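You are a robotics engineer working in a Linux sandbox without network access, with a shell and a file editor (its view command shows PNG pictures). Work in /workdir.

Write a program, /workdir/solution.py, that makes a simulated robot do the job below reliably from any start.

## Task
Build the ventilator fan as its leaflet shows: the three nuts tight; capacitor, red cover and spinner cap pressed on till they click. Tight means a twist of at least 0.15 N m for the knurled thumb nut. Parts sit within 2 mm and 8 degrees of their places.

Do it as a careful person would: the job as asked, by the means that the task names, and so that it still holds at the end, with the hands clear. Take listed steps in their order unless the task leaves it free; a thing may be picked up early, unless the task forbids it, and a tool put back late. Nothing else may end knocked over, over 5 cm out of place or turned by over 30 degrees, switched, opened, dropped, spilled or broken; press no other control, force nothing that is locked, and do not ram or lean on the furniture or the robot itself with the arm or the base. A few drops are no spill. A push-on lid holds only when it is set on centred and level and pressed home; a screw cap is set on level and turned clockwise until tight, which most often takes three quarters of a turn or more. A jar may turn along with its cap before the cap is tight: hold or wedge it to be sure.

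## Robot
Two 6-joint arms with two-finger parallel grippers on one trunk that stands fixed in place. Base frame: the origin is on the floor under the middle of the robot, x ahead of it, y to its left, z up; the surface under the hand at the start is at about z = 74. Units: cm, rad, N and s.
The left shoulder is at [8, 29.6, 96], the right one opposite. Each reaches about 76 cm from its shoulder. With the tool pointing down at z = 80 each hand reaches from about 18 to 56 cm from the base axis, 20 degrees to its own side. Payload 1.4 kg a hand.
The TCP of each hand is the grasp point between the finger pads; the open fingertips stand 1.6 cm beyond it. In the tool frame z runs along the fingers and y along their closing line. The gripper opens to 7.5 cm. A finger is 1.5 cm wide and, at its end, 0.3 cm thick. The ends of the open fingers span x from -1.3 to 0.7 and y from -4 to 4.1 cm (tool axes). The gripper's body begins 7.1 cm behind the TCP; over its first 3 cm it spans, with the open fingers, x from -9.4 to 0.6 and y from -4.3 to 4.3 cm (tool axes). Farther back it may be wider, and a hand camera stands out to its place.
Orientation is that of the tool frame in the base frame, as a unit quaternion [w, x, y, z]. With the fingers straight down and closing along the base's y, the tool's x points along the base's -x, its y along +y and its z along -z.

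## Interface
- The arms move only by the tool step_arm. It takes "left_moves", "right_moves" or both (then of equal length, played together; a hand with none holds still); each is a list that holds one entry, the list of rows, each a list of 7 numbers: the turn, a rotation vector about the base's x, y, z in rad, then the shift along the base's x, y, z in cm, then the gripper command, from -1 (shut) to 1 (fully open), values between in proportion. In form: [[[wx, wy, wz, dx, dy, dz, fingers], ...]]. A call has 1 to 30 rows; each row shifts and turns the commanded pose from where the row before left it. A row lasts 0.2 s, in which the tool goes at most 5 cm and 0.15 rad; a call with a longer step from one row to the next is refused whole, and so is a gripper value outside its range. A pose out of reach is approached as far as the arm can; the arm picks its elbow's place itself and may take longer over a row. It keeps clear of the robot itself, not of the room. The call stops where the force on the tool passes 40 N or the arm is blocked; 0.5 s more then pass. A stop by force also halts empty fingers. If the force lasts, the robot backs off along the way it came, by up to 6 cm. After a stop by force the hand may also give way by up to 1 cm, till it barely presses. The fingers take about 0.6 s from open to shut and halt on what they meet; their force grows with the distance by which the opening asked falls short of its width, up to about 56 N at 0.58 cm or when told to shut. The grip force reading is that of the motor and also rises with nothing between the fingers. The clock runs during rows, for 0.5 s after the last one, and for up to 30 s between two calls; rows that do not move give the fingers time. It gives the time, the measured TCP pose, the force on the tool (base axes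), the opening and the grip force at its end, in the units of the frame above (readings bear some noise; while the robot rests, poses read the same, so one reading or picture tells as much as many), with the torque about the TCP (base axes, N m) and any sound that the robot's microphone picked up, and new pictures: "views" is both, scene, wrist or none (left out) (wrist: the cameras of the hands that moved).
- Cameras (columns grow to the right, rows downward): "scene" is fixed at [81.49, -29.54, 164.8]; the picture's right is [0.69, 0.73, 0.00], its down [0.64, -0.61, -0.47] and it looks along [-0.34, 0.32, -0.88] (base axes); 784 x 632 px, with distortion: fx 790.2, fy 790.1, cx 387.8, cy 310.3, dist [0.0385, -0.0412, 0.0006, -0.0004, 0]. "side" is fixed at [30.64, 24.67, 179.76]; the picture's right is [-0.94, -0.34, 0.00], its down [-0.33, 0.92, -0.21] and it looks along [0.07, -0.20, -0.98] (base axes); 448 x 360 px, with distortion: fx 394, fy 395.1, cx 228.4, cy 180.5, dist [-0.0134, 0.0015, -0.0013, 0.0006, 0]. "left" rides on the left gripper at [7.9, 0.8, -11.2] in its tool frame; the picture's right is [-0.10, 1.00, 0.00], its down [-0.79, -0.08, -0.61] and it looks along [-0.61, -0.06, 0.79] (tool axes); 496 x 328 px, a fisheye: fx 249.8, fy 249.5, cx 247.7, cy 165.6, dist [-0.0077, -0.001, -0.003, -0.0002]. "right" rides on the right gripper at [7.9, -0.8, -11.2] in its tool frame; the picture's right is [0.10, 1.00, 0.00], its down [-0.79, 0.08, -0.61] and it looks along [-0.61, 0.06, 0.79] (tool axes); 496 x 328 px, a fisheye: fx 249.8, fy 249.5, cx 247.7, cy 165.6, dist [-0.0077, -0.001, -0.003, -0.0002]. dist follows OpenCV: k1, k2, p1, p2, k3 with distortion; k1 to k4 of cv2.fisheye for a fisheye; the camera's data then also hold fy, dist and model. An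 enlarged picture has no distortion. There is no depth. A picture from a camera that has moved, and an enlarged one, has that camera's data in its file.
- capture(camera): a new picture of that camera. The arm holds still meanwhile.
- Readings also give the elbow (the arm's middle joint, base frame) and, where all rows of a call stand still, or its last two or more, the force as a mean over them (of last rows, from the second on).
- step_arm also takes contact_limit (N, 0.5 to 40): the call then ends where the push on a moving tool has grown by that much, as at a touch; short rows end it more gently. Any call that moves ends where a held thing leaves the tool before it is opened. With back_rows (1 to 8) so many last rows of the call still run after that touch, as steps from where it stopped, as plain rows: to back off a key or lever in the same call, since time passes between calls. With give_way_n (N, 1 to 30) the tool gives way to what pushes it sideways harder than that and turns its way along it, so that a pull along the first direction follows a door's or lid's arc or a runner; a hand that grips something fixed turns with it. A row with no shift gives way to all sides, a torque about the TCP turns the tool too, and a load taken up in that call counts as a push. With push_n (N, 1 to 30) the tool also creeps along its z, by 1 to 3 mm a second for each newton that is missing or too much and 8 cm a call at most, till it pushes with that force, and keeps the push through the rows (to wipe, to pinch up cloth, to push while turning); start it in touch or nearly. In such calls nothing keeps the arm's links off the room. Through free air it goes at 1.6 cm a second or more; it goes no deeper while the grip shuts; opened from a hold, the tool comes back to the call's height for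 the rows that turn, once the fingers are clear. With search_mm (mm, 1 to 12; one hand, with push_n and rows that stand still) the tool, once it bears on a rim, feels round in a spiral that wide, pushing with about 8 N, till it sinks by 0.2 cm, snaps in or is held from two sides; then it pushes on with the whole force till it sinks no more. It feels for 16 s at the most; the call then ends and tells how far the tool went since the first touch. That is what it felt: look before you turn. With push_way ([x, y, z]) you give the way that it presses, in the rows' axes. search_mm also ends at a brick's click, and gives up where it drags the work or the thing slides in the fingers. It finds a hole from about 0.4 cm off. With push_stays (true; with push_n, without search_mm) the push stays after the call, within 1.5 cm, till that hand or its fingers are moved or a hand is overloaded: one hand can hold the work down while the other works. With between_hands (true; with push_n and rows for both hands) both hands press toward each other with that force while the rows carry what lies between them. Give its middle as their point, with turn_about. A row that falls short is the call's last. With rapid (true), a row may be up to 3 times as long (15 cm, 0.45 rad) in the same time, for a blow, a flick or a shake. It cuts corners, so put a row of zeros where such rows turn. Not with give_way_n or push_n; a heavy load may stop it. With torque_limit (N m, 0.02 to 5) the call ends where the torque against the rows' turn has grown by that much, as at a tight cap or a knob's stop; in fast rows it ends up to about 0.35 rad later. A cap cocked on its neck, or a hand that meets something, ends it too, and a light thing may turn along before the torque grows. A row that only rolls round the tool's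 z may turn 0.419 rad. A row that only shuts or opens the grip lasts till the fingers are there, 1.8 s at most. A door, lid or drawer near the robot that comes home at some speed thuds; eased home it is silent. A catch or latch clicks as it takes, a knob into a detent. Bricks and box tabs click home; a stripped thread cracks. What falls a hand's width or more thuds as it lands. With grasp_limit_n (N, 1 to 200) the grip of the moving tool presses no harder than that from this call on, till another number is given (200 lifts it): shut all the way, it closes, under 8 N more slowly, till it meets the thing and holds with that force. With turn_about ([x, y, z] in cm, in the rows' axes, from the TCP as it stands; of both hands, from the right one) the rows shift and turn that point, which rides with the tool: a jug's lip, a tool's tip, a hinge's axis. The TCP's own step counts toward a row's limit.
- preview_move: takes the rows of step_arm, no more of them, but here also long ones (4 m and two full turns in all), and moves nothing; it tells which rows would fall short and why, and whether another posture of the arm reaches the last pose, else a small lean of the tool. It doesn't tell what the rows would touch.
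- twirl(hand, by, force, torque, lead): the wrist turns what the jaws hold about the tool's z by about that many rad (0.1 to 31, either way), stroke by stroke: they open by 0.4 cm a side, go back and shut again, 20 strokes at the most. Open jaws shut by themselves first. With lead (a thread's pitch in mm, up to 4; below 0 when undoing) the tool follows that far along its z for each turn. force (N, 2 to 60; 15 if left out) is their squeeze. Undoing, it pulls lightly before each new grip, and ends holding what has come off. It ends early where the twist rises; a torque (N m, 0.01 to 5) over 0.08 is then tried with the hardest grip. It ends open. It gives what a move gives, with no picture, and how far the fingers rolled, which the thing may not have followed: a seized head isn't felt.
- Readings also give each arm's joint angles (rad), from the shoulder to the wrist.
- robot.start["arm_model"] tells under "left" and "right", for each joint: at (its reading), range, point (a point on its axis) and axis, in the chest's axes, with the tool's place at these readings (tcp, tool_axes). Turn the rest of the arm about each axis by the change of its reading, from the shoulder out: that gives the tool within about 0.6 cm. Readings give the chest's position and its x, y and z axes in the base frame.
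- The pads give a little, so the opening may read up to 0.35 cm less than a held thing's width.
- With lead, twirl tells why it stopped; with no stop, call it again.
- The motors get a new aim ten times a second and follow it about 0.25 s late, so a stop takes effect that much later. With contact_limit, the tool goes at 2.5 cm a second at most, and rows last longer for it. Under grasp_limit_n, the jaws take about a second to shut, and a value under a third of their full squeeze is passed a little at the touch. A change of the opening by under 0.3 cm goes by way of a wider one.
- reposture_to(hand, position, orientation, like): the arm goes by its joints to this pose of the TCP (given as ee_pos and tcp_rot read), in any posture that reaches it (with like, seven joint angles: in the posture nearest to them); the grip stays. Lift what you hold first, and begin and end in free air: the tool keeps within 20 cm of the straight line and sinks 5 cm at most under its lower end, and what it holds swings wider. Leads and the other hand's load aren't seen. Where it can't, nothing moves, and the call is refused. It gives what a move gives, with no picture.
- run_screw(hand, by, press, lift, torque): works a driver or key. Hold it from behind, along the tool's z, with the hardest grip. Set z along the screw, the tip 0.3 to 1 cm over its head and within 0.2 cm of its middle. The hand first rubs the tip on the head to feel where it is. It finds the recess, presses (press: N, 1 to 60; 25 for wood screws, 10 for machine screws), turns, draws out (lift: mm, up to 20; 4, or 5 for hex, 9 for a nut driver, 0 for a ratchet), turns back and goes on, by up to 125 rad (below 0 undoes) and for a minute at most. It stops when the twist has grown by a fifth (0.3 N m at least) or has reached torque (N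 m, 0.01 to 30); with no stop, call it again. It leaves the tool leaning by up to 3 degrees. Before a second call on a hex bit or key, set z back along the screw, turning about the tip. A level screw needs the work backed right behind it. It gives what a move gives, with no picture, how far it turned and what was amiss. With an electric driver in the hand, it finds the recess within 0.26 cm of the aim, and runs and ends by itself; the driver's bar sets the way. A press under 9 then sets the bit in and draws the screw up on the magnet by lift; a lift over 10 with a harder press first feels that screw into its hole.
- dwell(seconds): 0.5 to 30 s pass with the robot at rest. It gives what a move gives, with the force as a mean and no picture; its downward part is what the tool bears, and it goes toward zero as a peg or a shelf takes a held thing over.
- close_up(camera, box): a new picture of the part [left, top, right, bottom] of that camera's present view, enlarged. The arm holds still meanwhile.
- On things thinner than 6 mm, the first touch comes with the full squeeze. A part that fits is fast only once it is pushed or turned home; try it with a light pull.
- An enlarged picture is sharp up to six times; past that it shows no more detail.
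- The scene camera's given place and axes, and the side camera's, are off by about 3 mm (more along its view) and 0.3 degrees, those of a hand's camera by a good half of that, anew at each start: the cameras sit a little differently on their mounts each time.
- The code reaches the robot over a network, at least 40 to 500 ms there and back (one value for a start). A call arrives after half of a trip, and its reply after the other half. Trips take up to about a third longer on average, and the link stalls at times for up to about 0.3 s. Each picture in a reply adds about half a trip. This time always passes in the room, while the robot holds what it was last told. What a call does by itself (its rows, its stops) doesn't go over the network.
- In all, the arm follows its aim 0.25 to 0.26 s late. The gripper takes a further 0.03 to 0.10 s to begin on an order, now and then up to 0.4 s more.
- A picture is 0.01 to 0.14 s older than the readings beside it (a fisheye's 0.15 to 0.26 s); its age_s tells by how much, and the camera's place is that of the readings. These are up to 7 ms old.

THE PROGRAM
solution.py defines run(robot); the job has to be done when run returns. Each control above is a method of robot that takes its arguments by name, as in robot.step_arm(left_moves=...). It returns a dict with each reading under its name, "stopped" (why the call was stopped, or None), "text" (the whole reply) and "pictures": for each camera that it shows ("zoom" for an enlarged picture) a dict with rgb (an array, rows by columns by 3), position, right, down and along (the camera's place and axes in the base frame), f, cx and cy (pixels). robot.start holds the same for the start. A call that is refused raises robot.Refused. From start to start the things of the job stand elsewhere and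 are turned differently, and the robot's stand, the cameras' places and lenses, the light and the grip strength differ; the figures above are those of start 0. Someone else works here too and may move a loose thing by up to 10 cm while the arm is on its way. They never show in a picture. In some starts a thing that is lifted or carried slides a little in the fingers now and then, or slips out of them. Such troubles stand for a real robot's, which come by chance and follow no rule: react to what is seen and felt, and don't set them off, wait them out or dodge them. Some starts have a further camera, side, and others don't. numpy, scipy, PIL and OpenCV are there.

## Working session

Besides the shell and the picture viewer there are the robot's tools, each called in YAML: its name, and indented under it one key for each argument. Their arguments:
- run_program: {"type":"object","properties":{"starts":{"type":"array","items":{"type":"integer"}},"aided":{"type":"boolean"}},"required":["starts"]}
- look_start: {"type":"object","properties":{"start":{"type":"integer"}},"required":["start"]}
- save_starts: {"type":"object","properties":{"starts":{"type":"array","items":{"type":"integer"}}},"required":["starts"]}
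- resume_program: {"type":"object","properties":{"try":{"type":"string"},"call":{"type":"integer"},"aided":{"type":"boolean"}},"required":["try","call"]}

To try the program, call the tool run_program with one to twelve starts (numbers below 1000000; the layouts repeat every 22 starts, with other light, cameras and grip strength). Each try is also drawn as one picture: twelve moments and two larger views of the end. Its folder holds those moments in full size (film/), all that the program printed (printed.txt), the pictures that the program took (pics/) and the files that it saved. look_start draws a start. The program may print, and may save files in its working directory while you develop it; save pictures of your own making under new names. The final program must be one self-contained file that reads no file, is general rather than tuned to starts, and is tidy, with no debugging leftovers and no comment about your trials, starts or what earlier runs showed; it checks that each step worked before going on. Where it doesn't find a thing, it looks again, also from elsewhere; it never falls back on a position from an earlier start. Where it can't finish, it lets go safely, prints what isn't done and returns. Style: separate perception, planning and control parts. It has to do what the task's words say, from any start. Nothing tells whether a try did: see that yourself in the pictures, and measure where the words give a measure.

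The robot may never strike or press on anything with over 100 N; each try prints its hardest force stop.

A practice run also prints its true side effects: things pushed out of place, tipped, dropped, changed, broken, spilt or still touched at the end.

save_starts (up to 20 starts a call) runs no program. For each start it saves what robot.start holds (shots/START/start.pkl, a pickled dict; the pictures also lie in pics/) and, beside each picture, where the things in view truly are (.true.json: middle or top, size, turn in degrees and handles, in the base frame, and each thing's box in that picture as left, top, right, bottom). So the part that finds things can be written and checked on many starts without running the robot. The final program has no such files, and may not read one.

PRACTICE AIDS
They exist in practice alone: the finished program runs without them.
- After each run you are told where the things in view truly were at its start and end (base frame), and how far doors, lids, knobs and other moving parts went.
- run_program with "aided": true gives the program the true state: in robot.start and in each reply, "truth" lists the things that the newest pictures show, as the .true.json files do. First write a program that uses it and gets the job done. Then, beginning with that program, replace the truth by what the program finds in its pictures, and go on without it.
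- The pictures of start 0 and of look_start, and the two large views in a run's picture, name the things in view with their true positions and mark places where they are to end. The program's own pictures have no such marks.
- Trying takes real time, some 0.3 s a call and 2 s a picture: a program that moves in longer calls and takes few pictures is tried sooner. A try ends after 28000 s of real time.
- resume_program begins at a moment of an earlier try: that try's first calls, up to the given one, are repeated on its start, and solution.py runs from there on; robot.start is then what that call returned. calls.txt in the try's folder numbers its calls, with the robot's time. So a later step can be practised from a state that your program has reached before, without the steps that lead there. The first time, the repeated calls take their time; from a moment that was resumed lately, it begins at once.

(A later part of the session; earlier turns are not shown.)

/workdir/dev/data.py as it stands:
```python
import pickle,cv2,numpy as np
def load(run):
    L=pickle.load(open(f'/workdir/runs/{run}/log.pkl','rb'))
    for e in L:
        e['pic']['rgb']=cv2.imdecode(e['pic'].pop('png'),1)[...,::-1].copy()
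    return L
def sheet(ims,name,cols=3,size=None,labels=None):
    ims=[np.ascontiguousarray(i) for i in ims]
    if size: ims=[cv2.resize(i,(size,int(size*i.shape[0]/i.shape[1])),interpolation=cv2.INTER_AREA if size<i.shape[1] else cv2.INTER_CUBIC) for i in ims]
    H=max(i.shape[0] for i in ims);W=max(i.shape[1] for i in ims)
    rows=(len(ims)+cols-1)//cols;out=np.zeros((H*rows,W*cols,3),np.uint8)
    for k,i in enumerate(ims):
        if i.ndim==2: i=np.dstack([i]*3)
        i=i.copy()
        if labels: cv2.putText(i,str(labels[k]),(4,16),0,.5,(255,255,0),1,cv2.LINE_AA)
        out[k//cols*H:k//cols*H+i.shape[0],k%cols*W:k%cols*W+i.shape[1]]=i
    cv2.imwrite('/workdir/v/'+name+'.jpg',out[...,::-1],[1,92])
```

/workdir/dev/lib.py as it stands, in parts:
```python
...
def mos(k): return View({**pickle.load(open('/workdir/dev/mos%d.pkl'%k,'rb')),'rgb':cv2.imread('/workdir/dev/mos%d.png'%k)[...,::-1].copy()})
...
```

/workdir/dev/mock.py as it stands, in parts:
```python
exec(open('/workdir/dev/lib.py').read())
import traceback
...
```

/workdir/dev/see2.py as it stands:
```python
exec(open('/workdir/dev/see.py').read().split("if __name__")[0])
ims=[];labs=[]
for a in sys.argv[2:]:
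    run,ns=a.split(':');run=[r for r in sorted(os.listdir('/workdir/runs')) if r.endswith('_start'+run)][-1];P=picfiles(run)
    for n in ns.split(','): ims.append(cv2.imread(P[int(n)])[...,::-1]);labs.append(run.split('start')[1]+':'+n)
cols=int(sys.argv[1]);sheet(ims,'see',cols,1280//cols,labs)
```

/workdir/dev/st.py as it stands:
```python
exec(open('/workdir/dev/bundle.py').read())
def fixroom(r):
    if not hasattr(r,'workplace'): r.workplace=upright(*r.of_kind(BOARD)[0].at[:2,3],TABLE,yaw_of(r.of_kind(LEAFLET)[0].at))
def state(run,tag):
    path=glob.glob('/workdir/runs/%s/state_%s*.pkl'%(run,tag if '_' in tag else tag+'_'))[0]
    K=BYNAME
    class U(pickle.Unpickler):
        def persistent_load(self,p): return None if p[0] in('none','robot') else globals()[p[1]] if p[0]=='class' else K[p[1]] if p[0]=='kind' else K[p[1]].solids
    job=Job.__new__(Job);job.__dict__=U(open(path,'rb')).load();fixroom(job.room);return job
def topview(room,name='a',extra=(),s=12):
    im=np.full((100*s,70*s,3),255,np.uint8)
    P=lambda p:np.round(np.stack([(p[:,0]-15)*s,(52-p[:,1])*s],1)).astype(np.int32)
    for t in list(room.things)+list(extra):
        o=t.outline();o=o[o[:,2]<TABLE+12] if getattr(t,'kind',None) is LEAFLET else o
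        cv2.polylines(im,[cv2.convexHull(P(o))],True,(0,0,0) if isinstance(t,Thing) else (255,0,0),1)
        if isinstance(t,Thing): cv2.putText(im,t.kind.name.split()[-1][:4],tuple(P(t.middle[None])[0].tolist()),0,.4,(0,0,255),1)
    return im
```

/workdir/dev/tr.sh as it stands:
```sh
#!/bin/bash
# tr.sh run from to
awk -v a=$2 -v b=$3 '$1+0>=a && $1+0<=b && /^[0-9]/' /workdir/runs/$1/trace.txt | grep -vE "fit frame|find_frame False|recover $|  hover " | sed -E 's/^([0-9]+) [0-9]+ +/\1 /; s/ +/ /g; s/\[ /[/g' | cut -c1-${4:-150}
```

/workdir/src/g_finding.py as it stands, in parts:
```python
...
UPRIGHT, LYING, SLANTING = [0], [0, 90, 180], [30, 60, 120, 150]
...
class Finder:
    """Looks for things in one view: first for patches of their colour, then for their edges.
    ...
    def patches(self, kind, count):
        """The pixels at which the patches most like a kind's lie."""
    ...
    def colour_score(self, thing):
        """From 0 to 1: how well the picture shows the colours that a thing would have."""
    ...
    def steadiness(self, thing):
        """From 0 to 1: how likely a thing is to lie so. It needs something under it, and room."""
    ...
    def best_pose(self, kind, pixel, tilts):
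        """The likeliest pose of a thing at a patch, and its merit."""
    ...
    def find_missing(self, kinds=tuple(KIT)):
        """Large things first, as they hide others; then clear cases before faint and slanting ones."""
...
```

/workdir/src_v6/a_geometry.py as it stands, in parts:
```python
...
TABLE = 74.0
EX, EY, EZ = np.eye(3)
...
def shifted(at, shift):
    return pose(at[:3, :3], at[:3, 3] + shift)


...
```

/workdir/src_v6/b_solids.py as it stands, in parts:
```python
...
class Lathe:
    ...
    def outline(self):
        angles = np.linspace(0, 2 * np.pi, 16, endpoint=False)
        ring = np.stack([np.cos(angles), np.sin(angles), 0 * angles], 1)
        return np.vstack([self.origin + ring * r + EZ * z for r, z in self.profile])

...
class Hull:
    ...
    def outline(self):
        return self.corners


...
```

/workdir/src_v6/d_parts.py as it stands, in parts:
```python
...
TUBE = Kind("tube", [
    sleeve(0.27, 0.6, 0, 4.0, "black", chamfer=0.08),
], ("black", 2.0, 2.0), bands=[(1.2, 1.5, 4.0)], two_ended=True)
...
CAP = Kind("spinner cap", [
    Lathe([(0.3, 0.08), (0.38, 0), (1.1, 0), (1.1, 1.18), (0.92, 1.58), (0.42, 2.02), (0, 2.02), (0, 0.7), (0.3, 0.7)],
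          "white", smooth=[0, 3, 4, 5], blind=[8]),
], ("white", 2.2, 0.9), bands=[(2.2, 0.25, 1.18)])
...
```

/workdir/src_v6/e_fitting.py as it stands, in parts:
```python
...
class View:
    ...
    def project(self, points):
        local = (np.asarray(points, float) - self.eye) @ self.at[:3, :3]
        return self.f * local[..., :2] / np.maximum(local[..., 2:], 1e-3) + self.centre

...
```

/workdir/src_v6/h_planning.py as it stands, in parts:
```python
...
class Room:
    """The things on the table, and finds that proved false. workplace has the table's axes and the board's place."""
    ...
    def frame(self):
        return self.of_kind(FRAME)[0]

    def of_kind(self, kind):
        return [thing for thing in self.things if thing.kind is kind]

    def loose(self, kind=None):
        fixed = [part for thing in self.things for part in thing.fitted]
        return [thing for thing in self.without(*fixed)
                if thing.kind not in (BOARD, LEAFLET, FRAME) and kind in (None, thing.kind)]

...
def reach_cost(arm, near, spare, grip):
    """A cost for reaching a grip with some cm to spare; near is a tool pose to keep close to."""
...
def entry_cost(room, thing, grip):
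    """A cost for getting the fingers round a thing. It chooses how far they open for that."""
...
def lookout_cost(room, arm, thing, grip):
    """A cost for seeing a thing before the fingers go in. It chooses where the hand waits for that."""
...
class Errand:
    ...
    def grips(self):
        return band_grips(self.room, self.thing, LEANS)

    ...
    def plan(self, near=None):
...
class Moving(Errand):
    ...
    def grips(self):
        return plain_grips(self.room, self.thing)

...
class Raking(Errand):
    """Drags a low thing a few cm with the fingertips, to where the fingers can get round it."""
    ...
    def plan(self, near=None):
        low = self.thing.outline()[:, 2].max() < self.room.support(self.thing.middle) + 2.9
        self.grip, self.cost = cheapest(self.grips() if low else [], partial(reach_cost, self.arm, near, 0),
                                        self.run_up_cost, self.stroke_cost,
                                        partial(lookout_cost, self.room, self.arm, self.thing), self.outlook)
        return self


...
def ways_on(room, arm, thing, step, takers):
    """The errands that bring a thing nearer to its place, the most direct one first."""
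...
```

```bash
cd /workdir && dev/tr.sh 020_start303 0 1100 190 | grep -v "fit board" | grep -E "cap\[|spinner|SETB" | grep -v sweep | cut -c1-170 | head -70
```

```text
55 reconsider cap[70.5 22.3 75.1] T90
59 fit spinner cap s0.59 sh1.00 d [0.12 -0.02 -0.12] [0. -0.3 -0. ] chi0
59 search L [70.29 21.3 75.1 ] 5.11 [spinner cap] -> [cap[70.4 21.3 75.7] T179]
61 fit spinner cap s0.57 sh0.80 d [0.16 0.11 0.1 ] [1. -1.3 -0. ] chi1
75 search L [67.99 17.1 74. ] 12 [board,frame,capacitor,fuse carrier,red cover,tube,tube,tube,bearing,stator,rotor,nylon spacer,bearing,end shield,nut,nut,nut,collar,prop
78 search R [68.19 -0.9 74. ] 12 [board,frame,capacitor,fuse carrier,red cover,tube,tube,tube,bearing,stator,rotor,nylon spacer,bearing,end shield,nut,nut,nut,collar,prop
81 search L [67.81 34.1 74. ] 12 [board,frame,capacitor,fuse carrier,red cover,tube,tube,tube,bearing,stator,rotor,nylon spacer,bearing,end shield,nut,nut,nut,collar,prop
84 search L [49. 16.89 74. ] 12 [board,frame,capacitor,fuse carrier,red cover,tube,tube,tube,bearing,stator,rotor,nylon spacer,bearing,end shield,nut,nut,nut,collar,prope
210 SETBACK the red cover is not where it was
986 reconsider cap[70.5 21.4 75.8] T177
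990 fit spinner cap s0.60 sh1.00 d [0.13 -0.02 -0.12] [0.1 -0.5 0. ] chi0
990 search L [70.53 21.4 74.83] 5.11 [spinner cap] -> [cap[70.4 21.3 75.7] T179]
992 fit spinner cap s0.59 sh0.73 d [0.1 0.12 0.08] [0.7 -1. -1.3] chi1
992 rake Raking L cap[70.5 21.4 75.8] T178 cost 13.6 tilt49 w0.0 o1.1
994 fit spinner cap s0.37 sh1.00 d [-0.14 -0.05 -0.14] [-2. 1.3 0.5] chi1
994 SETBACK no good grip on the spinner cap
995 reconsider cap[70.4 21.3 75.8] T179
998 fit spinner cap s0.60 sh1.00 d [0.1 -0.01 -0.1 ] [0. -0.3 0. ] chi0
998 search L [70.36 21.32 74.76] 5.11 [spinner cap] -> [cap[70.4 21.3 75.7] T179]
1000 fit spinner cap s0.60 sh0.84 d [0.16 0.06 0.06] [0.7 -0.7 0.5] chi0
1000 rake Raking L cap[70.5 21.4 75.8] T178 cost 13.9 tilt49 w0.0 o1.1
1002 fit spinner cap s0.36 sh1.00 d [-0.15 -0.05 -0.01] [-1.2 1.6 2.1] chi1
1012 reconsider cap[68.2 25.2 75.8] T179
1016 fit spinner cap s0.61 sh1.00 d [0.07 -0.02 -0.08] [0. -0.1 0.1] chi0
1016 search L [68.15 25.19 74.82] 5.11 [spinner cap] -> [cap[67.1 25.5 75.7] T179]
1019 fit spinner cap s0.64 sh1.00 d [0.38 0.08 -0. ] [0.3 0.1 0.3] chi2
1019 take Moving L cap[67.4 25.5 75.9] T179 cost 2.8 tilt29 w2.2 o3.8
1022 fit spinner cap s0.51 sh1.00 d [-0.1 -0.07 -0.2 ] [-0.2 -0.3 1.9] chi1
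1022 SETBACK no good grip on the spinner cap
1023 reconsider cap[67.3 25.5 75.7] T179
1027 fit spinner cap s0.60 sh1.00 d [0.08 -0. -0.08] [-0. -0.5 0.1] chi0
1027 search L [67.26 25.49 74.69] 5.11 [spinner cap] -> [cap[67.4 25.7 75.8] T179]
1030 fit spinner cap s0.65 sh1.00 d [0. -0.08 -0.09] [0.4 -0.1 0.4] chi0
1030 SETBACK no way to take the spinner cap
1031 reconsider cap[67.4 25.6 75.7] T178
1035 fit spinner cap s0.61 sh1.00 d [0.08 -0. -0.1 ] [-0.2 -0.3 0.1] chi0
1035 search L [67.37 25.65 74.68] 5.11 [spinner cap] -> [cap[67.2 25.7 75.7] T179]
1038 fit spinner cap s0.65 sh1.00 d [0.12 -0.12 -0.06] [0.6 -0.1 1.3] chi0
1038 SETBACK no way to take the spinner cap
1039 reconsider cap[67.3 25.6 75.7] T178
1043 fit spinner cap s0.61 sh1.00 d [0.07 -0. -0.06] [-0. -0.4 -0. ] chi0
1043 search L [67.3 25.6 74.7] 5.11 [spinner cap] -> [cap[67.2 25.7 75.7] T179]
1046 fit spinner cap s0.65 sh1.00 d [0.09 -0.15 -0.04] [0.5 -0.1 1.6] chi0
1046 SETBACK no way to take the spinner cap
1047 reconsider cap[67.3 25.6 75.7] T178
1051 fit spinner cap s0.61 sh1.00 d [0.1 -0.02 -0.14] [0. -0.3 0.1] chi0
1051 search L [67.31 25.61 74.69] 5.11 [spinner cap] -> [cap[67.2 25.7 75.7] T179]
1054 fit spinner cap s0.65 sh1.00 d [0.11 -0.15 -0.05] [0.6 -0.2 1.4] chi0
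1054 SETBACK no way to take the spinner cap
1055 reconsider cap[67.3 25.6 75.7] T178
1059 fit spinner cap s0.60 sh1.00 d [0.06 -0. -0.06] [-0. -0.4 0.1] chi0
1059 search L [67.27 25.58 74.69] 5.11 [spinner cap] -> [cap[67.3 25.7 75.7] T179]
1062 fit spinner cap s0.64 sh1.00 d [0.01 -0.13 -0.09] [0.5 -0.1 0.9] chi0
1062 SETBACK no way to take the spinner cap
1063 reconsider cap[67.3 25.6 75.7] T178
1067 fit spinner cap s0.61 sh1.00 d [0.05 -0. -0.06] [-0. -0.3 0.1] chi0
1067 search L [67.31 25.61 74.66] 5.11 [spinner cap] -> [cap[67.2 25.7 75.8] T179]
1070 fit spinner cap s0.65 sh1.00 d [0.15 -0.16 -0.05] [0.6 -0.1 1.8] chi1
1070 SETBACK no way to take the spinner cap
1071 reconsider cap[67.3 25.6 75.8] T178
1075 fit spinner cap s0.60 sh1.00 d [0.11 -0.01 -0.13] [0. 0.1 -0.1] chi0
1075 search L [67.35 25.58 74.75] 5.11 [spinner cap] -> [cap[68.3 25.6 75.1] T89]
1078 fit spinner cap s0.35 sh1.00 d [-0.2 -0.24 -0.13] [0. 0.1 -1.4] chi2
1080 fit spinner cap s0.65 sh1.00 d [0.02 0.03 -0.01] [0.1 -0.2 -0.1] chi0
1080 search L [67.28 25.72 75.05] 5.11 [spinner cap] -> [cap[67.3 25.6 75.7] T178]
1083 fit spinner cap s0.60 sh1.00 d [-0.19 0.07 -0.18] [-0.6 -0.4 0.2] chi1
1083 SETBACK no way to take the spinner cap
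1084 reconsider cap[67.1 25.7 75.5] T179
1088 fit spinner cap s0.60 sh1.00 d [0.07 -0. -0.08] [-0. -0.3 0.1] chi0
1088 search L [67.16 25.69 74.52] 5.11 [spinner cap] -> [cap[67.2 25.5 75.7] T179]
```

```bash
cd /workdir && export OPENBLAS_NUM_THREADS=1 && ls runs/020_start303/state_r* | tr '\n' ' '; cat > /tmp/c1.py <<'E'
exec(open('/workdir/dev/st.py').read())
import collections
job=state('020_start303',sys.argv[1]);room=job.room;cap=room.loose(CAP)[0];arm=job.arms[0];step=job.steps[-1]
print(cap.at,cap.misses,cap.outline()[:,2].min())
def why(e):
    c=collections.Counter()
    for g in e.grips():
        if reach_cost(arm,None,.4*min(cap.misses,3),g) is None: c['reach']+=1
        elif entry_cost(room,cap,g) is None: c['entry']+=1
        elif lookout_cost(room,arm,cap,g) is None: c['look']+=1
        else: c['ok']+=1
    return dict(c)
for dz in (0,TABLE-cap.outline()[:,2].min()):
  cap.at=shifted(cap.at,dz*EZ)
  for m in (0,1,3):
    cap.misses=m
    for e in ways_on(room,arm,cap,step,job.arms)[2:]:
        t0=time.time();print(dz,m,type(e).__name__,why(e),e.plan().cost,time.time()-t0)
    print(Raking(room,arm,cap,job.arms).plan().cost)
E
python /tmp/c1.py r_1030; sed -n 1,200p src/f_calibration.py
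```

```text
runs/020_start303/state_r_1022.pkl runs/020_start303/state_r_1030.pkl runs/020_start303/state_r_1038.pkl runs/020_start303/state_r_1046.pkl runs/020_start303/state_r_1054.pkl runs/020_start303/state_r_1062.pkl runs/020_start303/state_r_1070.pkl runs/020_start303/state_r_1083.pkl runs/020_start303/state_r_1093.pkl runs/020_start303/state_r_210.pkl runs/020_start303/state_r_994.pkl [[ 1.    0.    0.01 67.36]
 [ 0.   -1.    0.02 25.64]
 [ 0.01 -0.02 -1.   75.69]
 [ 0.    0.    0.    1.  ]] 2 73.66631907541904
0 0 Tipping {'reach': 621, 'entry': 63} inf 0.5334634780883789
0 0 Moving {'reach': 621, 'entry': 63} inf 0.5286564826965332
inf
0 1 Tipping {'reach': 623, 'entry': 61} inf 0.5310227870941162
0 1 Moving {'reach': 623, 'entry': 61} inf 0.531214714050293
inf
0 3 Tipping {'reach': 628, 'entry': 56} inf 0.5123097896575928
0 3 Moving {'reach': 628, 'entry': 56} inf 0.5004069805145264
inf
0.33368092458096044 0 Tipping {'reach': 621, 'entry': 17, 'ok': 46} 4.650076711207955 5.969689607620239
0.33368092458096044 0 Moving {'reach': 621, 'entry': 17, 'ok': 46} 2.136328261546039 11.126017808914185
3.5008598326736573
0.33368092458096044 1 Tipping {'reach': 623, 'ok': 40, 'entry': 21} 5.657543711207955 5.521557807922363
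0.33368092458096044 1 Moving {'reach': 623, 'ok': 40, 'entry': 21} 3.136328261546039 13.532134056091309
3.5008598326736573
0.33368092458096044 3 Tipping {'reach': 628, 'ok': 23, 'entry': 33} 7.715481925519759 4.600714445114136
0.33368092458096044 3 Moving {'reach': 628, 'ok': 23, 'entry': 33} 5.136328261546039 12.382358312606812
3.5008598326736573
# ======================================================================================
# Perception: where a hand truly is
# ======================================================================================

class Calibration:
    """Learns from the hand's pictures how the true hand lies off its readings (a Kalman filter).

    The state: joint offsets, sag of the level joints, the base's error, the camera mount's error, an error
    in height that only the stretched arm has and that changes from look to look, and the error in the pose
    of the thing last seen. midlines are the places along the tool's y at which held things have shown the
    middle between the fingers to be.
    """

    OFFSETS, SAG, BASE, MOUNT, FAR, THING = slice(0, 6), slice(6, 9), slice(9, 15), slice(15, 21), 21, slice(22, 28)

    def __init__(self, linkage, mount):
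        self.linkage, self.mount = linkage, mount
        self.state = np.zeros(28)
        self.state[self.SAG] = 0.002
        self.spread = np.diag(np.square([0.05] * 6 + [0.0015] * 3 + [1.0, 1.0, 0.15] + [0.002] * 3
                                        + [0.15] * 3 + [0.003] * 3 + [0.35] + [1] * 6))
        self.last_seen, self.midlines = None, []

    def _bent(self, q, state):
        return state[self.OFFSETS] + np.r_[0, state[self.SAG] * self.linkage.loads(q), 0, 0]

    def _stand(self, state):
        return nudged(pose(None, self.linkage.base), state[self.BASE]) @ pose(None, -self.linkage.base)

    def _lift(self, tool, state):
        return EZ * state[self.FAR] * max(0, norm((tool[:3, 3] - self.linkage.base)[:2]) - 47) / 15

    def tool(self, q, state=None):
        state = self.state if state is None else state
        tool = self._stand(state) @ self.linkage.tool(q + self._bent(q, state))
        return shifted(tool, self._lift(tool, state))

    def lens(self, state=None):
        """The camera's pose in the tool's frame."""
        return nudged(self.mount, (self.state if state is None else state)[self.MOUNT])

    def readings(self, tool, margin=0.02):
        """The joint readings at which the true tool has a pose; None if it is out of reach."""
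        true = self.linkage.joints(inverse(self._stand(self.state)) @ shifted(tool, -self._lift(tool, self.state)))
        if true is None or limit_margin(true) < margin:
            return None
        q = true - self._bent(true - self.state[self.OFFSETS], self.state)
        return q if limit_margin(q) >= margin else None

    def _as_seen(self, q, state):
        """The last seen thing's pose from the camera."""
        return inverse(self.tool(q, state) @ self.lens(state)) @ nudged(self.last_seen, state[self.THING])

    def _slopes(self, q, state, camera):
        here = camera @ self._as_seen(q, state)
        return here, np.column_stack([offset_between(here, camera @ self._as_seen(q, state + 1e-5 * step)) / 1e-5
                                      for step in np.eye(len(state))])

    def regard(self, at, spread):
        """Makes a thing the subject of the next pictures."""
        self.last_seen, self.state[self.THING] = at, 0
        self.spread[self.THING], self.spread[:, self.THING] = 0, 0
        self.spread[self.THING, self.THING] = spread
        for values in (self.state, self.spread, self.spread.T):
            values[self.FAR] *= 0.95
        self.spread[self.FAR, self.FAR] += 0.11 ** 2

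    def expect(self, q, noise):
        """The camera's pose, where the subject should appear, and the spread of that."""
        camera = self.tool(q) @ self.lens()
        here, slopes = self._slopes(q, self.state, camera)
        return camera, here, slopes @ self.spread @ slopes.T + noise

    def learn(self, q, camera, fit, noise):
        """Takes in where the subject did appear, and gives its pose."""
        state = self.state
        for _ in range(3):
            here, slopes = self._slopes(q, state, camera)
            expected = slopes @ self.spread @ slopes.T + noise
            gain = self.spread @ slopes.T @ np.linalg.inv(expected)
            state = self.state + gain @ (offset_between(here, fit.at) + slopes @ (state - self.state))
        kept = np.eye(len(state)) - gain @ slopes
        self.state, self.spread = state, kept @ self.spread @ kept.T + gain @ (noise + fit.spread) @ gain.T
        return nudged(self.last_seen, state[self.THING])


def resting_spread(thing):
    """How a thing at rest may lie off its pose."""
    error, spin = thing.error, 0.3 * thing.error if thing.kind.period else 1e-3
    if thing.tilt < 0.1:
        return spread_of([error, error, 0.06], [0.002, 0.002, spin / max(1, thing.kind.radius / 2)])
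    pivot = thing.middle - thing.at[:3, 3]
    if abs(thing.tilt - np.pi / 2) < 0.1:
        return spread_of([error, error, 0.08], [0.02, 0.02, 0.15], pivot=pivot)
    return spread_of([error, error, 0.25], 0.2, pivot=pivot)


def model_noise(thing, eye):
    """The error that a model's own flaws leave in a fitted pose."""
    sight = thing.middle - eye
    flaw = 0.015 / max(thing.kind.radius, thing.kind.height / 3)
    axes = rot(swing(EZ, unit(sight)))
    return spread_of([0.02, 0.02, flaw * norm(sight)], flaw, axes, thing.middle - thing.at[:3, 3])


def locate(calibration, shot, thing, opening, others, least, again):
    """Corrects a thing's pose, and the calibration, from a hand's picture. It tells whether the thing is there."""
    picture, q = shot
    if thing.rival is not None:
        def misfit(at):
            seen = sight(calibration, shot, Body(thing.solids, at), resting_spread(thing), opening, others)
            return norm(offset_between(at, seen.at)[:3]) - 6 * seen.score
        thing.at, thing.rival = min((thing.at, thing.rival), key=misfit), None
    if not again:
        calibration.regard(thing.at, resting_spread(thing))
    noise = model_noise(thing, picture["position"]) + again * spread_of(0.06, 0.002)
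    camera, expected, spread = calibration.expect(q, noise)
    others = [gripper_body(calibration.tool(q), opening), *others]
    fit = search_pose(View(picture, camera), Body(thing.solids, expected), spread, others)
    offset = offset_between(expected, fit.at)
    faint = fit.score < least * thing.kind.contrast or fit.share < (0.03 if thing.fitted else 0.15)
    if faint or offset @ np.linalg.solve(spread, offset) > 40:
        return False
    thing.move_to(calibration.learn(q, camera, fit, noise))
    thing.error = 0.25
    return True


def sight(calibration, shot, body, spread, opening, others):
    """Fits a body to a hand's picture and leaves the calibration as it is."""
    picture, q = shot
    tool = calibration.tool(q)
    return search_pose(View(picture, tool @ calibration.lens()), body, spread, [gripper_body(tool, opening), *others])


def label_shows(view, at):
    """Whether the red print is seen on top of a fuse carrier at a pose."""
    pixels = view.project(carry(at, pixel_grid([-0.85, -0.4], [0.85, 0.4], 30) @ [EX, EY] + FUSE.height * EZ))
    columns, rows = np.clip(pixels, 0, view.size - 1).astype(int).T
    red, green, _ = np.log(view.rgb[rows, columns] + 12.0).T
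    return np.ptp(np.percentile(red - green, [30, 94])) > 0.3


def misfit_of(calibration, shot, part, opening, others):
    """How far over its pose a fitted part is seen, and its tilt; None if it is not seen there."""
    spread = spread_of([0.08, 0.08, 0.4], [0.06, 0.06, 0.03], pivot=part.kind.middle)
    view = View(shot[0], calibration.tool(shot[1]) @ calibration.lens())
    for spin in degrees(0, 66, 6) if part.kind is PROPELLER else [0]:
        fit = sight(calibration, shot, Body(part.solids, part.at @ upright(0, 0, 0, spin)), spread, opening, others)
        seen = Thing(part.kind, fit.at)
        height = seen.middle[2] - part.middle[2]
        if fit.score > 0.17 and height > -0.45 and (part.kind is not FUSE or label_shows(view, fit.at)):
            return height, seen.tilt
    return None


def fit_held(view, thing, expected, tool, across, others):
    """Fits a thing that should lie so in the fingers. It may be off by across towards one of them.

    It may lie a little off across the line of sight or, if that does not match, have slid up or down.
    A round thing may have spun about its axis. The faint edges of a white thing tell little about depth.
    """
    kind, pinch = thing.kind, carry(tool, EZ)
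    depth, swivel = (0.04, 0.025) if kind.patch[0] == "white" else (0.12, 0.06)
    spins = [0, -0.07, 0.07] if kind.period and np.isscalar(kind.bands[0][0]) else [0]
    best, best_merit = None, 0.0
    for slide, swivel in ((0.15 * unit(np.cross(tool[:3, 1], pinch - view.eye)), swivel), (0.5 * EZ, 0.2)):
        spread = spread_of([depth, across, depth], [0.01, swivel, 0.01 + max(spins)], tool[:3, :3],
                           pinch - expected[:3, 3])
        spread[:3, :3] += np.outer(slide, slide)
        handicap = 1.25 if best else 1.0
        for spin, part in itertools.product(spins, np.linspace(-2.5, 2.5, 9)):
            start = Body(thing.solids, shifted(expected, part * slide) @ upright(0, 0, 0, spin))
            fit = (fit_pose if part else search_pose)(view, start, spread, others)
            offset = offset_between(expected, fit.at)
            merit = fit.score / (1 + offset @ np.linalg.solve(spread, offset) / 40) / handicap
            if best is None or merit > best_merit:
                best, best_merit = fit, merit
        if best.score > 0.35:
            break
    return best


def locate_held(calibration, shot, thing, hold, centre, opening, others):
    """The tool's pose in the frame of the thing that it holds; None if the picture does not show it.

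    centre is a point of the thing that lies midway between the fingers. The shaded side of a white thing
    looks like a finger, so such a thing is taken to lie where others did.
    """
    picture, q = shot
    tool, white = calibration.tool(q), thing.kind.patch[0] == "white"
    off_middle = np.median(calibration.midlines or 0) - carry(inverse(hold), centre)[1]
    expected = shifted(tool @ inverse(hold), off_middle * tool[:3, 1])
    fit = fit_held(View(picture, tool @ calibration.lens()), thing, expected, tool,
                   0.01 if white and calibration.midlines else 0.1, [gripper_body(tool, opening), *others])
    if fit.score > 0.3 and not white:
        calibration.midlines.append(carry(inverse(tool) @ fit.at, centre)[1])
    return inverse(fit.at) @ tool if fit.score > 0.17 else None
```

```bash
cd /workdir && dev/tr.sh 020_start289 0 456 170 | grep -v "fit board" | awk '/tube/||/SETB/||/rake/||/close_in/' | grep -v "search.*board,frame" | awk '$1<60||$1>270' | head -90
```

```text
12 room frame[49.9 -11.8 74. ] board[51.3 16.8 74. ] leaflet[73.7 -7.2 74. ] propeller[65.5 -4.4 74. ] shield[61.8 -29.8 74. ] stator[29. -13.7 74. ]? tube[61.7 -21.1 74.
30 sweep [board,frame,capacitor,fuse carrier,red cover,tube,tube,tube,bearing,stator,rotor,nylon spacer,bearing,end shield,nut,nut,nut,collar,propeller,spinner cap]
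271 close_in 6 [0.14 0.02 0.05] 0.2
281 close_in 4 [-0.01 0.02 -0.03] 0.1
284 close_in 1 [0.08 -0.02 -0.02] 0.1
296 take Fitting L tube[43.7 1.2 74. ] cost 0.8 tilt0 w1.2 o2.8
299 fit tube s0.47 sh1.00 d [0.09 -0.33 -0.04] [0.2 0.3 0. ] chi1
306 close_in 6 [0.12 -0.04 0.14] 0.3
309 fit tube s0.45 sh0.48 d [0.05 0.03 -0. ] [-0.1 0.2 -0. ] chi0
309 set_in Fitting L tube[43.6 0.9 75. ] cost 0.8 tilt0 w1.2 o2.8
311 fit tube s0.50 sh0.48 d [0.01 0.01 -0.01] [0.1 0.1 -0. ] chi0
317 close_in 5 [-0.03 0.08 0.08] 0.2
325 fit tube s0.47 sh0.93 d [0.02 -0.02 -0.06] [0.3 0.4 0. ] chi0
325 DONE tube cpu 82
325 take Errand R tube[61.7 -21.3 74. ] cost 2.1 tilt24 w1.2 o2.8
328 fit tube s0.47 sh0.64 d [0.12 -0.06 -0.04] [-0.1 -0. 0. ] chi0
329 fit tube s0.39 sh0.77 d [0.06 0.1 -0.08] [-0. -0. 0.] chi0
336 close_in 6 [-0.07 -0.02 -0.08] 0.1
339 fit tube s0.43 sh0.80 d [0.06 0.01 -0.01] [-0.3 0.3 0. ] chi1
341 fit tube s0.43 sh0.79 d [0.01 0.02 -0.02] [-0.1 0.5 -0. ] chi0
344 close_in 3 [0.09 -0.01 0.07] 0.3
348 fit tube s0.50 sh1.00 d [0.04 -0.07 -0.09] [-0.2 0.1 0. ] chi1
348 take Fitting R tube[45.5 -24.6 74. ] cost 0.5 tilt0 w1.2 o2.8
350 fit tube s0.36 sh1.00 d [-0.08 0.14 -0.08] [-0.2 0. -0. ] chi1
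356 close_in 6 [0. -0.03 -0.06] 0.5
359 fit tube s0.36 sh0.73 d [-0.04 -0.02 -0.02] [-0.1 0.4 -0. ] chi0
359 set_in Fitting R tube[45.1 -24.5 75.3] cost 0.5 tilt0 w1.2 o2.8
361 fit tube s0.38 sh0.73 d [0.02 -0.01 0. ] [-0.1 -0.2 -0. ] chi0
366 close_in 4 [0.03 -0.02 -0.09] 0.3
374 fit tube s0.42 sh0.93 d [0.04 0.05 0.05] [0.3 0.2 0. ] chi1
374 DONE tube cpu 86
374 take Errand R tube[61.8 -21.2 74. ] cost 0.8 tilt25 w1.2 o2.8
376 fit tube s0.01 sh1.00 d [0.08 -0.65 0.01] [0. -0. -0.] chi6
376 SETBACK the tube is not where it was
378 reconsider tube[61.8 -21.2 74. ]
380 search R [61.77 -21.18 75.99] 5.60 [tube] -> []
381 fit tube s0.01 sh1.00 d [0.39 -0.42 0.01] [0. 0. -0.] chi1
382 search R [61.77 -21.18 75.99] 13 [tube] -> []
384 search R [61.77 -21.18 75.99] 5.60 [tube] -> []
385 fit tube s0.08 sh1.00 d [-0.47 2.46 0.03] [-0. 0. 0.] chi17
386 search R [61.77 -21.18 75.99] 13 [tube] -> []
397 sweep [tube]
399 search R [66.07 -19.32 74. ] 12 [tube] -> []
401 search R [47.07 -19.2 74. ] 12 [tube] -> []
403 search R [65.95 -38.32 74. ] 12 [tube] -> []
405 search R [66.19 -0.32 74. ] 12 [tube] -> []
407 search R [46.95 -38.2 74. ] 12 [tube] -> []
410 fit tube s0.37 sh0.59 d [0.01 -0.01 0.01] [0.8 2.2 1.1] chi0
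410 search R [47.19 -0.2 74. ] 12 [tube] -> [tube[38.4 1.2 75. ] T30]
410 reconsider tube[38.4 1.2 75. ] T30
413 search L [38.27 0.16 76.73] 5.60 [tube] -> []
414 fit tube s0.07 sh0.87 d [-1.49 0.28 -0.2 ] [-0.5 -4.8 -2.5] chi9
416 fit tube s0.28 sh1.00 d [-0.37 0.03 -0. ] [0.3 -0. -0.4] chi0
416 search L [38.27 0.16 76.73] 13 [tube] -> []
419 fit tube s0.40 sh1.00 d [0.01 0.02 0.01] [0.1 -0. -0. ] chi0
419 search L [38.27 0.16 76.73] 5.60 [tube] -> [tube[37.8 1.5 75. ] T29]
421 fit tube s0.07 sh0.99 d [-0.34 0.05 0.5 ] [12.9 -5. 6. ] chi9
422 search L [36.92 1.13 76.73] 5.60 [tube] -> []
423 fit tube s0.08 sh0.99 d [-0.32 -0.03 0.59] [12.8 -8.9 6. ] chi12
424 search L [36.92 1.13 76.73] 13 [tube] -> []
424 take Fitting R tube[37.8 1.5 75. ] T29 cost 4.3 tilt29 w1.2 o2.2
428 fit tube s0.57 sh0.89 d [0.08 0.01 -0.11] [0.1 0.2 -0. ] chi0
430 fit tube s0.10 sh0.84 d [-0.21 -0.06 0.01] [-1.7 21. 4.5] chi9
430 SETBACK the tube is not where it was
431 reconsider tube[37.8 1.5 75. ] T29
434 search L [36.92 1.13 76.73] 5.60 [tube] -> []
435 fit tube s0.12 sh0.83 d [-1.28 -0.74 0.06] [2.9 -8.3 0.3] chi9
436 search L [36.92 1.13 76.73] 13 [tube] -> []
439 fit tube s0.40 sh1.00 d [0.01 -0. -0. ] [-0.1 0. 0.2] chi0
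439 search L [36.92 1.13 76.73] 5.60 [tube] -> [tube[38. 1.5 75. ] T31]
441 fit tube s0.06 sh0.99 d [-0.44 -0.11 0.58] [11.4 -8.2 6.1] chi15
442 search L [36.96 1.22 76.73] 5.60 [tube] -> []
443 fit tube s0.07 sh0.99 d [-0.48 -0.07 0.53] [12.7 -4.7 6.7] chi14
444 search L [36.96 1.22 76.73] 13 [tube] -> []
444 take Fitting R tube[38. 1.5 75. ] T31 cost 5.3 tilt31 w1.2 o2.2
448 fit tube s0.58 sh0.85 d [0.1 0.01 -0.09] [0.1 0.1 -0. ] chi0
450 fit tube s0.13 sh0.87 d [-0.14 -0.01 0.06] [-1.1 15.4 2.6] chi5
450 SETBACK the tube is not where it was
451 reconsider tube[38. 1.5 75. ] T31
454 search L [36.96 1.22 76.73] 5.60 [tube] -> []
455 fit tube s0.13 sh0.90 d [-1.11 -0.95 0.09] [3.4 -4.3 1.7] chi8
```

```bash
cd /workdir && grep -E "^(12|397|5[0-9]) .*(room|ROOM)" runs/020_start289/trace.txt | grep -oE "(room|ROOM|tube\[[^]]*\]( T[0-9]+)?\??)" | tr '\n' ' '; dev/tr.sh 020_start289 12 70 150 | grep tube | grep -v board,frame; python dev/see2.py 3 289:410,419,428,421,430,544; python - <<'E'
import sys;sys.argv=['x']
exec(open('/workdir/dev/st.py').read())
job=state('020_start289','r_430')
for t in job.room.of_kind(TUBE): print(t.middle,t in job.room.frame.fitted)
E
```

```text
room tube[ 61.7 -21.1  74. ] tube[43.7  1.2 74. ] room [37.49 -1.8  77.47] True
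[32.15  4.59 77.49] True
[36.92  1.13 76.73] False
```

View /workdir/v/see.jpg

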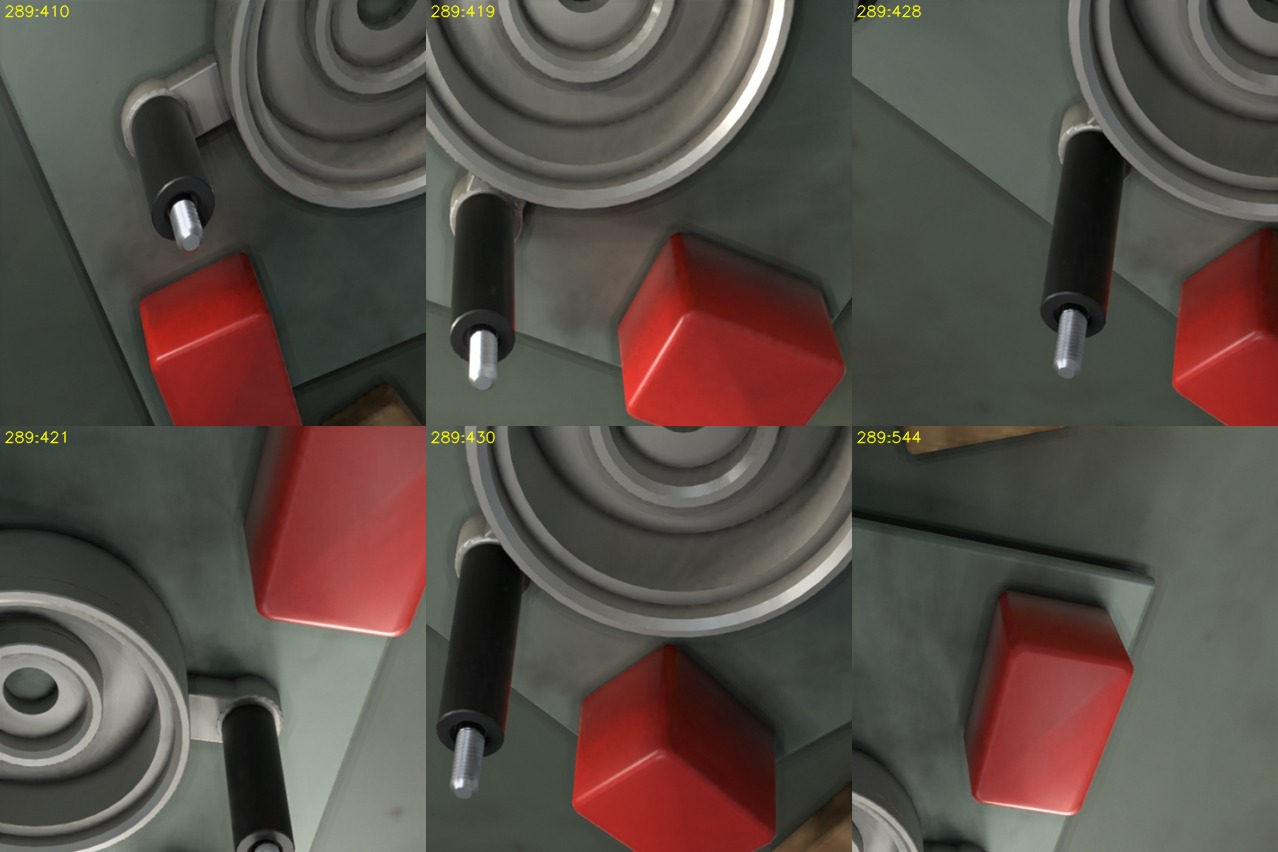

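```bash
cd /workdir && export OPENBLAS_NUM_THREADS=1 && grep -E "^12 .*room" runs/020_start289/trace.txt | tr -s ' ' | cut -c1-900; dev/tr.sh 020_start289 30 75 600 | sed 's/\[board,frame[^]]*\]//' | cut -c1-150 | head -30; cat /tmp/mk.py; python /tmp/mk.py 020_start289 020_start303 020_start299 020_start288 020_start304 020_start306; python dev/tfind.py 289
```

```text
12 5 room frame[ 49.9 -11.8 74. ] board[51.3 16.8 74. ] leaflet[73.7 -7.2 74. ] propeller[65.5 -4.4 74. ] shield[ 61.8 -29.8 74. ] stator[ 29. -13.7 74. ]? tube[ 61.7 -21.1 74. ] collar[64.5 5.3 74. ] tube[43.7 1.2 74. ] nut[36.1 2.9 74. ] cover[ 47.4 -28.6 73.9] spacer[ 61.1 -16. 74. ] nut[69. 12.5 74. ] nut[55.2 29.9 74. ] bearing[51. 3.1 74. ] bearing[47.2 9.2 75.2] carrier[39. 15.5 75.1] capacitor[51.3 26.2 75.3] T90? cap[36.5 21.4 75.1] T89? rotor[62.1 27.3 75.6] T89? missing [tube]
30 sweep 
30 reconsider stator[29. -13.7 74. ]
33 fit stator s0.41 sh1.00 d [0.06 0.04 -0.08] [0.1 -0.1 -0. ] chi0
33 search R [29.04 -13.75 75.9 ] 7.90 [stator] -> [stator[29.1 -13.7 74. ]]
35 fit stator s0.40 sh1.00 d [0.09 -0.01 -0.11] [-0.1 0. 0. ] chi1
37 fit stator s0.42 sh1.00 d [0.03 0.15 -0.15] [-0.1 -0. -0. ] chi1
37 search R [29.1 -13.67 75.86] 7.90 [stator] -> [stator[29.2 -13.7 74. ]]
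39 fit stator s0.42 sh1.00 d [-0.01 0.04 -0.01] [-0. -0.2 -0. ] chi0
39 reconsider capacitor[51.3 26.2 75.3] T90
44 fit capacitor s0.61 sh1.00 d [0.11 0.01 -0.15] [0.2 -0. 0.5] chi0
44 search L [51.41 28.72 75.25] 6.76 [capacitor] -> [capacitor[51.3 26. 75.2] T89]
44 reconsider cap[36.5 21.4 75.1] T89
46 fit board s0.48 sh0.79 d [-0.04 -0.19 0.22] [-0.1 -0.2 -0.3] chi1
49 fit spinner cap s0.69 sh1.00 d [0.01 -0. -0.01] [0. -0. -0.1] chi0
49 search L [36.55 20.39 75.1 ] 5.11 [spinner cap] -> [cap[37. 20.6 74.7] T35]
51 fit board s0.54 sh0.74 d [-0.04 -0.06 0.1 ] [0.1 0. 0.1] chi1
52 fit spinner cap s0.74 sh1.00 d [0.05 0.05 -0.04] [1.7 0.3 1.3] chi0
52 reconsider rotor[62.1 27.3 75.6] T89
55 fit rotor s0.07 sh1.00 d [-3.32 0.56 -0.75] [3. -22.5 -9.5] chi9
55 search L [61.65 32.26 75.63] 9.64 [rotor] -> []
56 fit rotor s0.31 sh1.00 d [0.58 -0.27 0.08] [0.3 0. -0.4] chi1
58 fit rotor s0.37 sh1.00 d [-0.35 -0.24 0.01] [0.1 0. -0.4] chi2
60 search L [66.3 17.68 74. ] 12  -> []
63 search R [66.19 -0.32 74. ] 12  -> []
66 search L [66.4 34.68 74. ] 12  -> []
68 search L [47.3 17.8 74. ] 12  -> []
72 fit tube s0.47 sh0.47 d [0.35 1.79 0.06] [0. 0.1 -0.4] chi9
72 search R [47.19 -0.2 74. ] 12  -> [tube[46.3 12.4 75.8] T89]
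72 reconsider tube[46.3 12.4 75.8] T89
75 search L [46.71 14.34 75.83] 5.60 [tube] -> []
exec(open('/workdir/dev/bundle.py').read())
for run in sys.argv[1:]:
    R=list(itertools.islice(stream(f'runs/{run}/replies.pkl'),14));Z=zoom_files(run);k=run.split('start')[1]
    n=next(i for i,r in enumerate(R) if r[0]=='capture');whole=dict(R[n][2]['pictures']['scene'],rgb=cv2.imread(sorted(glob.glob(f'runs/{run}/pics/*_scene.png'))[1])[...,::-1].copy())
    tiles=[dict(R[j][2]['pictures']['zoom'],rgb=cv2.imread(Z[j+1])[...,::-1].copy()) for j in range(n+1,n+10)]
    m=stitched(whole,tiles);cv2.imwrite(f'dev/mos{k}.png',m['rgb'][...,::-1]);pickle.dump({a:b for a,b in m.items() if a!='rgb'},open(f'dev/mos{k}.pkl','wb'))
289 17s missing ['tube'] capac 0.42? T90[51. 29.] | cap 0.37? T89[37. 20.] | rotor 0.30? T89[62. 32.]
```

```bash
cd /workdir && export OPENBLAS_NUM_THREADS=1 && dev/tr.sh 020_start289 75 135 600 | sed 's/\[board,frame[^]]*\]//' | cut -c1-150 | head -32; python - <<'E'
exec(open('/workdir/dev/lib.py').read())
v=mos(289);x,y=v.project(np.array([45.8,37.8,74.6])).astype(int);cv2.imwrite('v/m.jpg',cv2.resize(v.rgb[y-150:y+200,x-250:x+350,::-1],None,fx=1.5,fy=1.5))
room=Room();F=Finder(v,room);F.find_missing();print(x,y)
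for p in F.patches(TUBE,12):
    t,m=F.best_pose(TUBE,p,LYING);print(p,m,t and t.middle,t and (F.colour_score(t),F.steadiness(t)))
c=(np.array([x,y])*F.shrink).astype(int);print(F.hues[c[1]-4:c[1]+5:2,c[0]])
E
```

```text
75 search L [46.71 14.34 75.83] 5.60 [tube] -> []
76 fit tube s0.06 sh1.00 d [1.22 -2. 0.04] [0. 0. 1.] chi15
77 search L [46.71 14.34 75.83] 13 [tube] -> []
79 search L [46.71 14.34 75.83] 5.60 [tube] -> []
80 fit tube s0.04 sh1.00 d [-1.34 -1.11 -0.03] [0. -0. -2.] chi8
81 search L [46.71 14.34 75.83] 13 [tube] -> []
84 search R [66.07 -19.32 74. ] 12  -> []
88 fit tube s0.29 sh1.00 d [0.24 -0.04 0. ] [-0. 0. 3.7] chi0
88 search L [47.4 34.8 74. ] 12  -> []
91 search R [47.07 -19.2 74. ] 12  -> []
94 search L [28.3 17.92 74. ] 12  -> []
98 fit tube s0.42 sh0.65 d [-0.02 0.04 -0.01] [0. -0. -2.6] chi0
98 search R [28.19 -0.08 74. ] 12  -> [tube[43.3 0.8 74.6] T89]
98 reconsider tube[43.3 0.8 74.6] T89
101 search L [45.07 1.7 74.6 ] 5.60 [tube] -> []
102 fit tube s0.06 sh0.79 d [-0.01 0.18 -0. ] [-0. 0. 0.9] chi0
104 fit tube s0.29 sh1.00 d [0.12 0.05 0.04] [-0.1 0. 3.2] chi0
104 search L [45.07 1.7 74.6 ] 13 [tube] -> []
106 search L [45.07 1.7 74.6 ] 5.60 [tube] -> []
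107 fit tube s0.06 sh0.71 d [-0.72 -0.87 -0.03] [-0. -0. -0.1] chi3
109 fit tube s0.24 sh0.51 d [0.12 0.4 0. ] [-0. -0. 2.3] chi0
109 fit tube s0.24 sh0.64 d [0.05 -1.28 0. ] [-0. 0.1 11.8] chi10
109 fit tube s0.24 sh0.51 d [0.12 0.39 0. ] [-0. -0. 2.3] chi0
109 search L [45.07 1.7 74.6 ] 13 [tube] -> []
110 search L [28.4 34.92 74. ] 12  -> []
113 search R [65.95 -38.32 74. ] 12  -> []
115 search R [28.07 -19.08 74. ] 12  -> []
118 fit tube s0.59 sh0.70 d [0.09 0.05 -0.06] [-0.1 -0.1 0. ] chi0
118 search R [46.95 -38.2 74. ] 12  -> [tube[61.5 -21.5 74. ]]
118 reconsider tube[61.5 -21.5 74. ]
121 fit tube s0.41 sh0.65 d [1.33 0.25 0.03] [-0. 0. 0.1] chi5
121 search R [61.49 -21.55 75.99] 5.60 [tube] -> [tube[61.8 -21.2 74. ]]
625 614
[1176.18  990.8 ] 0.09258432694489166 [53.8  -7.8  76.27] (0.5744411, 0.8)
[1047.44  702.42] 0.060172502115252685 [61.82 15.76 75.8 ] (0.3693171, 0.6798612636478928)
[599.43 815.71] 0.0 None None
[620.03 620.03] 0.12450011222839504 [46.01 38.65 74.6 ] (0.4302095, 0.8)
[1474.86  867.21] 0.08292249593379065 [72.33 -3.61 74.6 ] (0.38461313, 0.8)
[630.33 862.06] 0.0 None None
[1752.94 1304.92] 0.0 None None
[656.07 903.25] 0.028816391592708282 [37.48  9.45 75.8 ] (0.15506582, 0.8)
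[578.83 609.73] 0.07853744827922246 [45.92 41.68 74.6 ] (0.32609892, 0.8)
[1217.38 1248.28] 0.03391924242550676 [ 49.49 -21.26  74.6 ] (0.18809316, 0.8)
[1516.06  903.25] 0.020950747538854588 [72.27 -8.6  74.6 ] (0.15338218, 0.7975017674614777)
[949.6  625.18] 0.02898217199491146 [63.04 29.71 74.6 ] (0.32810143, 0.782844031827063)
[[-0.42  0.02  0.16]
 [-0.43  0.02  0.14]
 [-0.43  0.04  0.16]
 [-0.38  0.06  0.12]
 [-0.91  0.09  0.09]]
```

View /workdir/v/m.jpg

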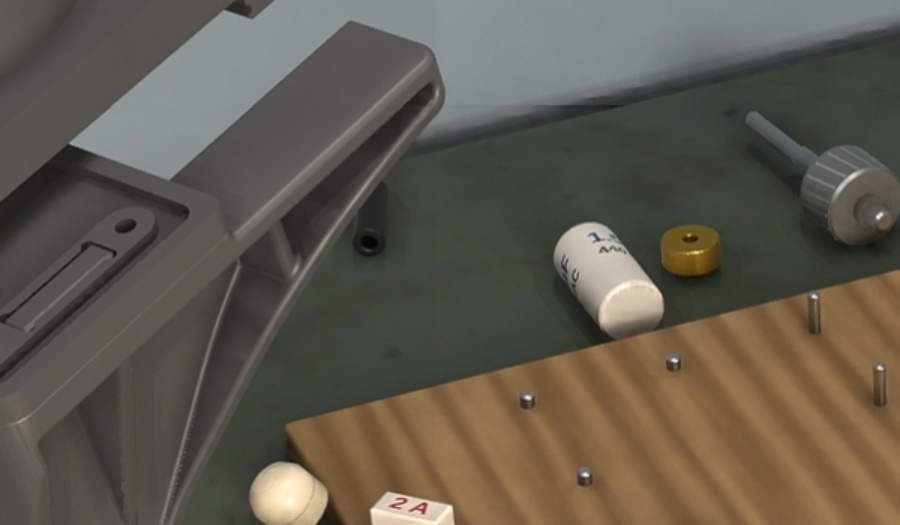

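```bash
cd /workdir && export OPENBLAS_NUM_THREADS=1 && cat dev/tsearch.py; python dev/see2.py 4 289:71,72,87,88,97,98,104,409
```

```text
# tsearch.py run n kinds : rerun a hand search offline
exec(open('/workdir/dev/st.py').read())
_bp=Finder.best_pose
def bp(s,kind,pixel,tilts):
    t,m=_bp(s,kind,pixel,tilts)
    if t is not None and m>.1: print('   ',kind.name,tilts[0],'%.2f'%m,t.middle.round(1),'T%d'%np.degrees(t.tilt),'st %.2f col %.2f'%(s.steadiness(t),s.colour_score(t)),'gap %.2f'%min(o.distance(t.outline()).min() for o in s.room.things))
    return t,m
Finder.best_pose=bp
def setup(run,n,tag='p'):
    R=list(itertools.islice(stream(f'runs/{run}/replies.pkl'),n));Z=zoom_files(run);job=state(run,tag);c,k,r=R[n-1]
    arm=[a for a in job.arms if a.side==k['camera']][0];p=dict(r['pictures']['zoom'],rgb=cv2.imread(Z[n])[...,::-1].copy())
    q=arm.linkage.joints(camera_pose(p)@inverse(arm.calibration.mount));tool=arm.calibration.tool(q)
    return job,View(p,tool@arm.calibration.lens()),gripper_body(tool,7.5)
if __name__=='__main__':
    run=sys.argv[1]
    for a in sys.argv[2:]:
        n,names=a.split(':');job,v,hand=setup(run,int(n));room=job.room;kinds=[k for k in dict.fromkeys(KIT) if k.name.split()[-1] in names.split(',')]
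        for k in kinds: room.things.remove(room.of_kind(k)[-1])
        known=list(room.things);t0=time.process_time();print(a);Finder(v,room,hand).find_missing(kinds)
        print(' ->',[(t.kind.name,t.middle.round(1),int(np.degrees(t.tilt))) for t in room.without(*known)],'%.0fs'%(time.process_time()-t0))
```

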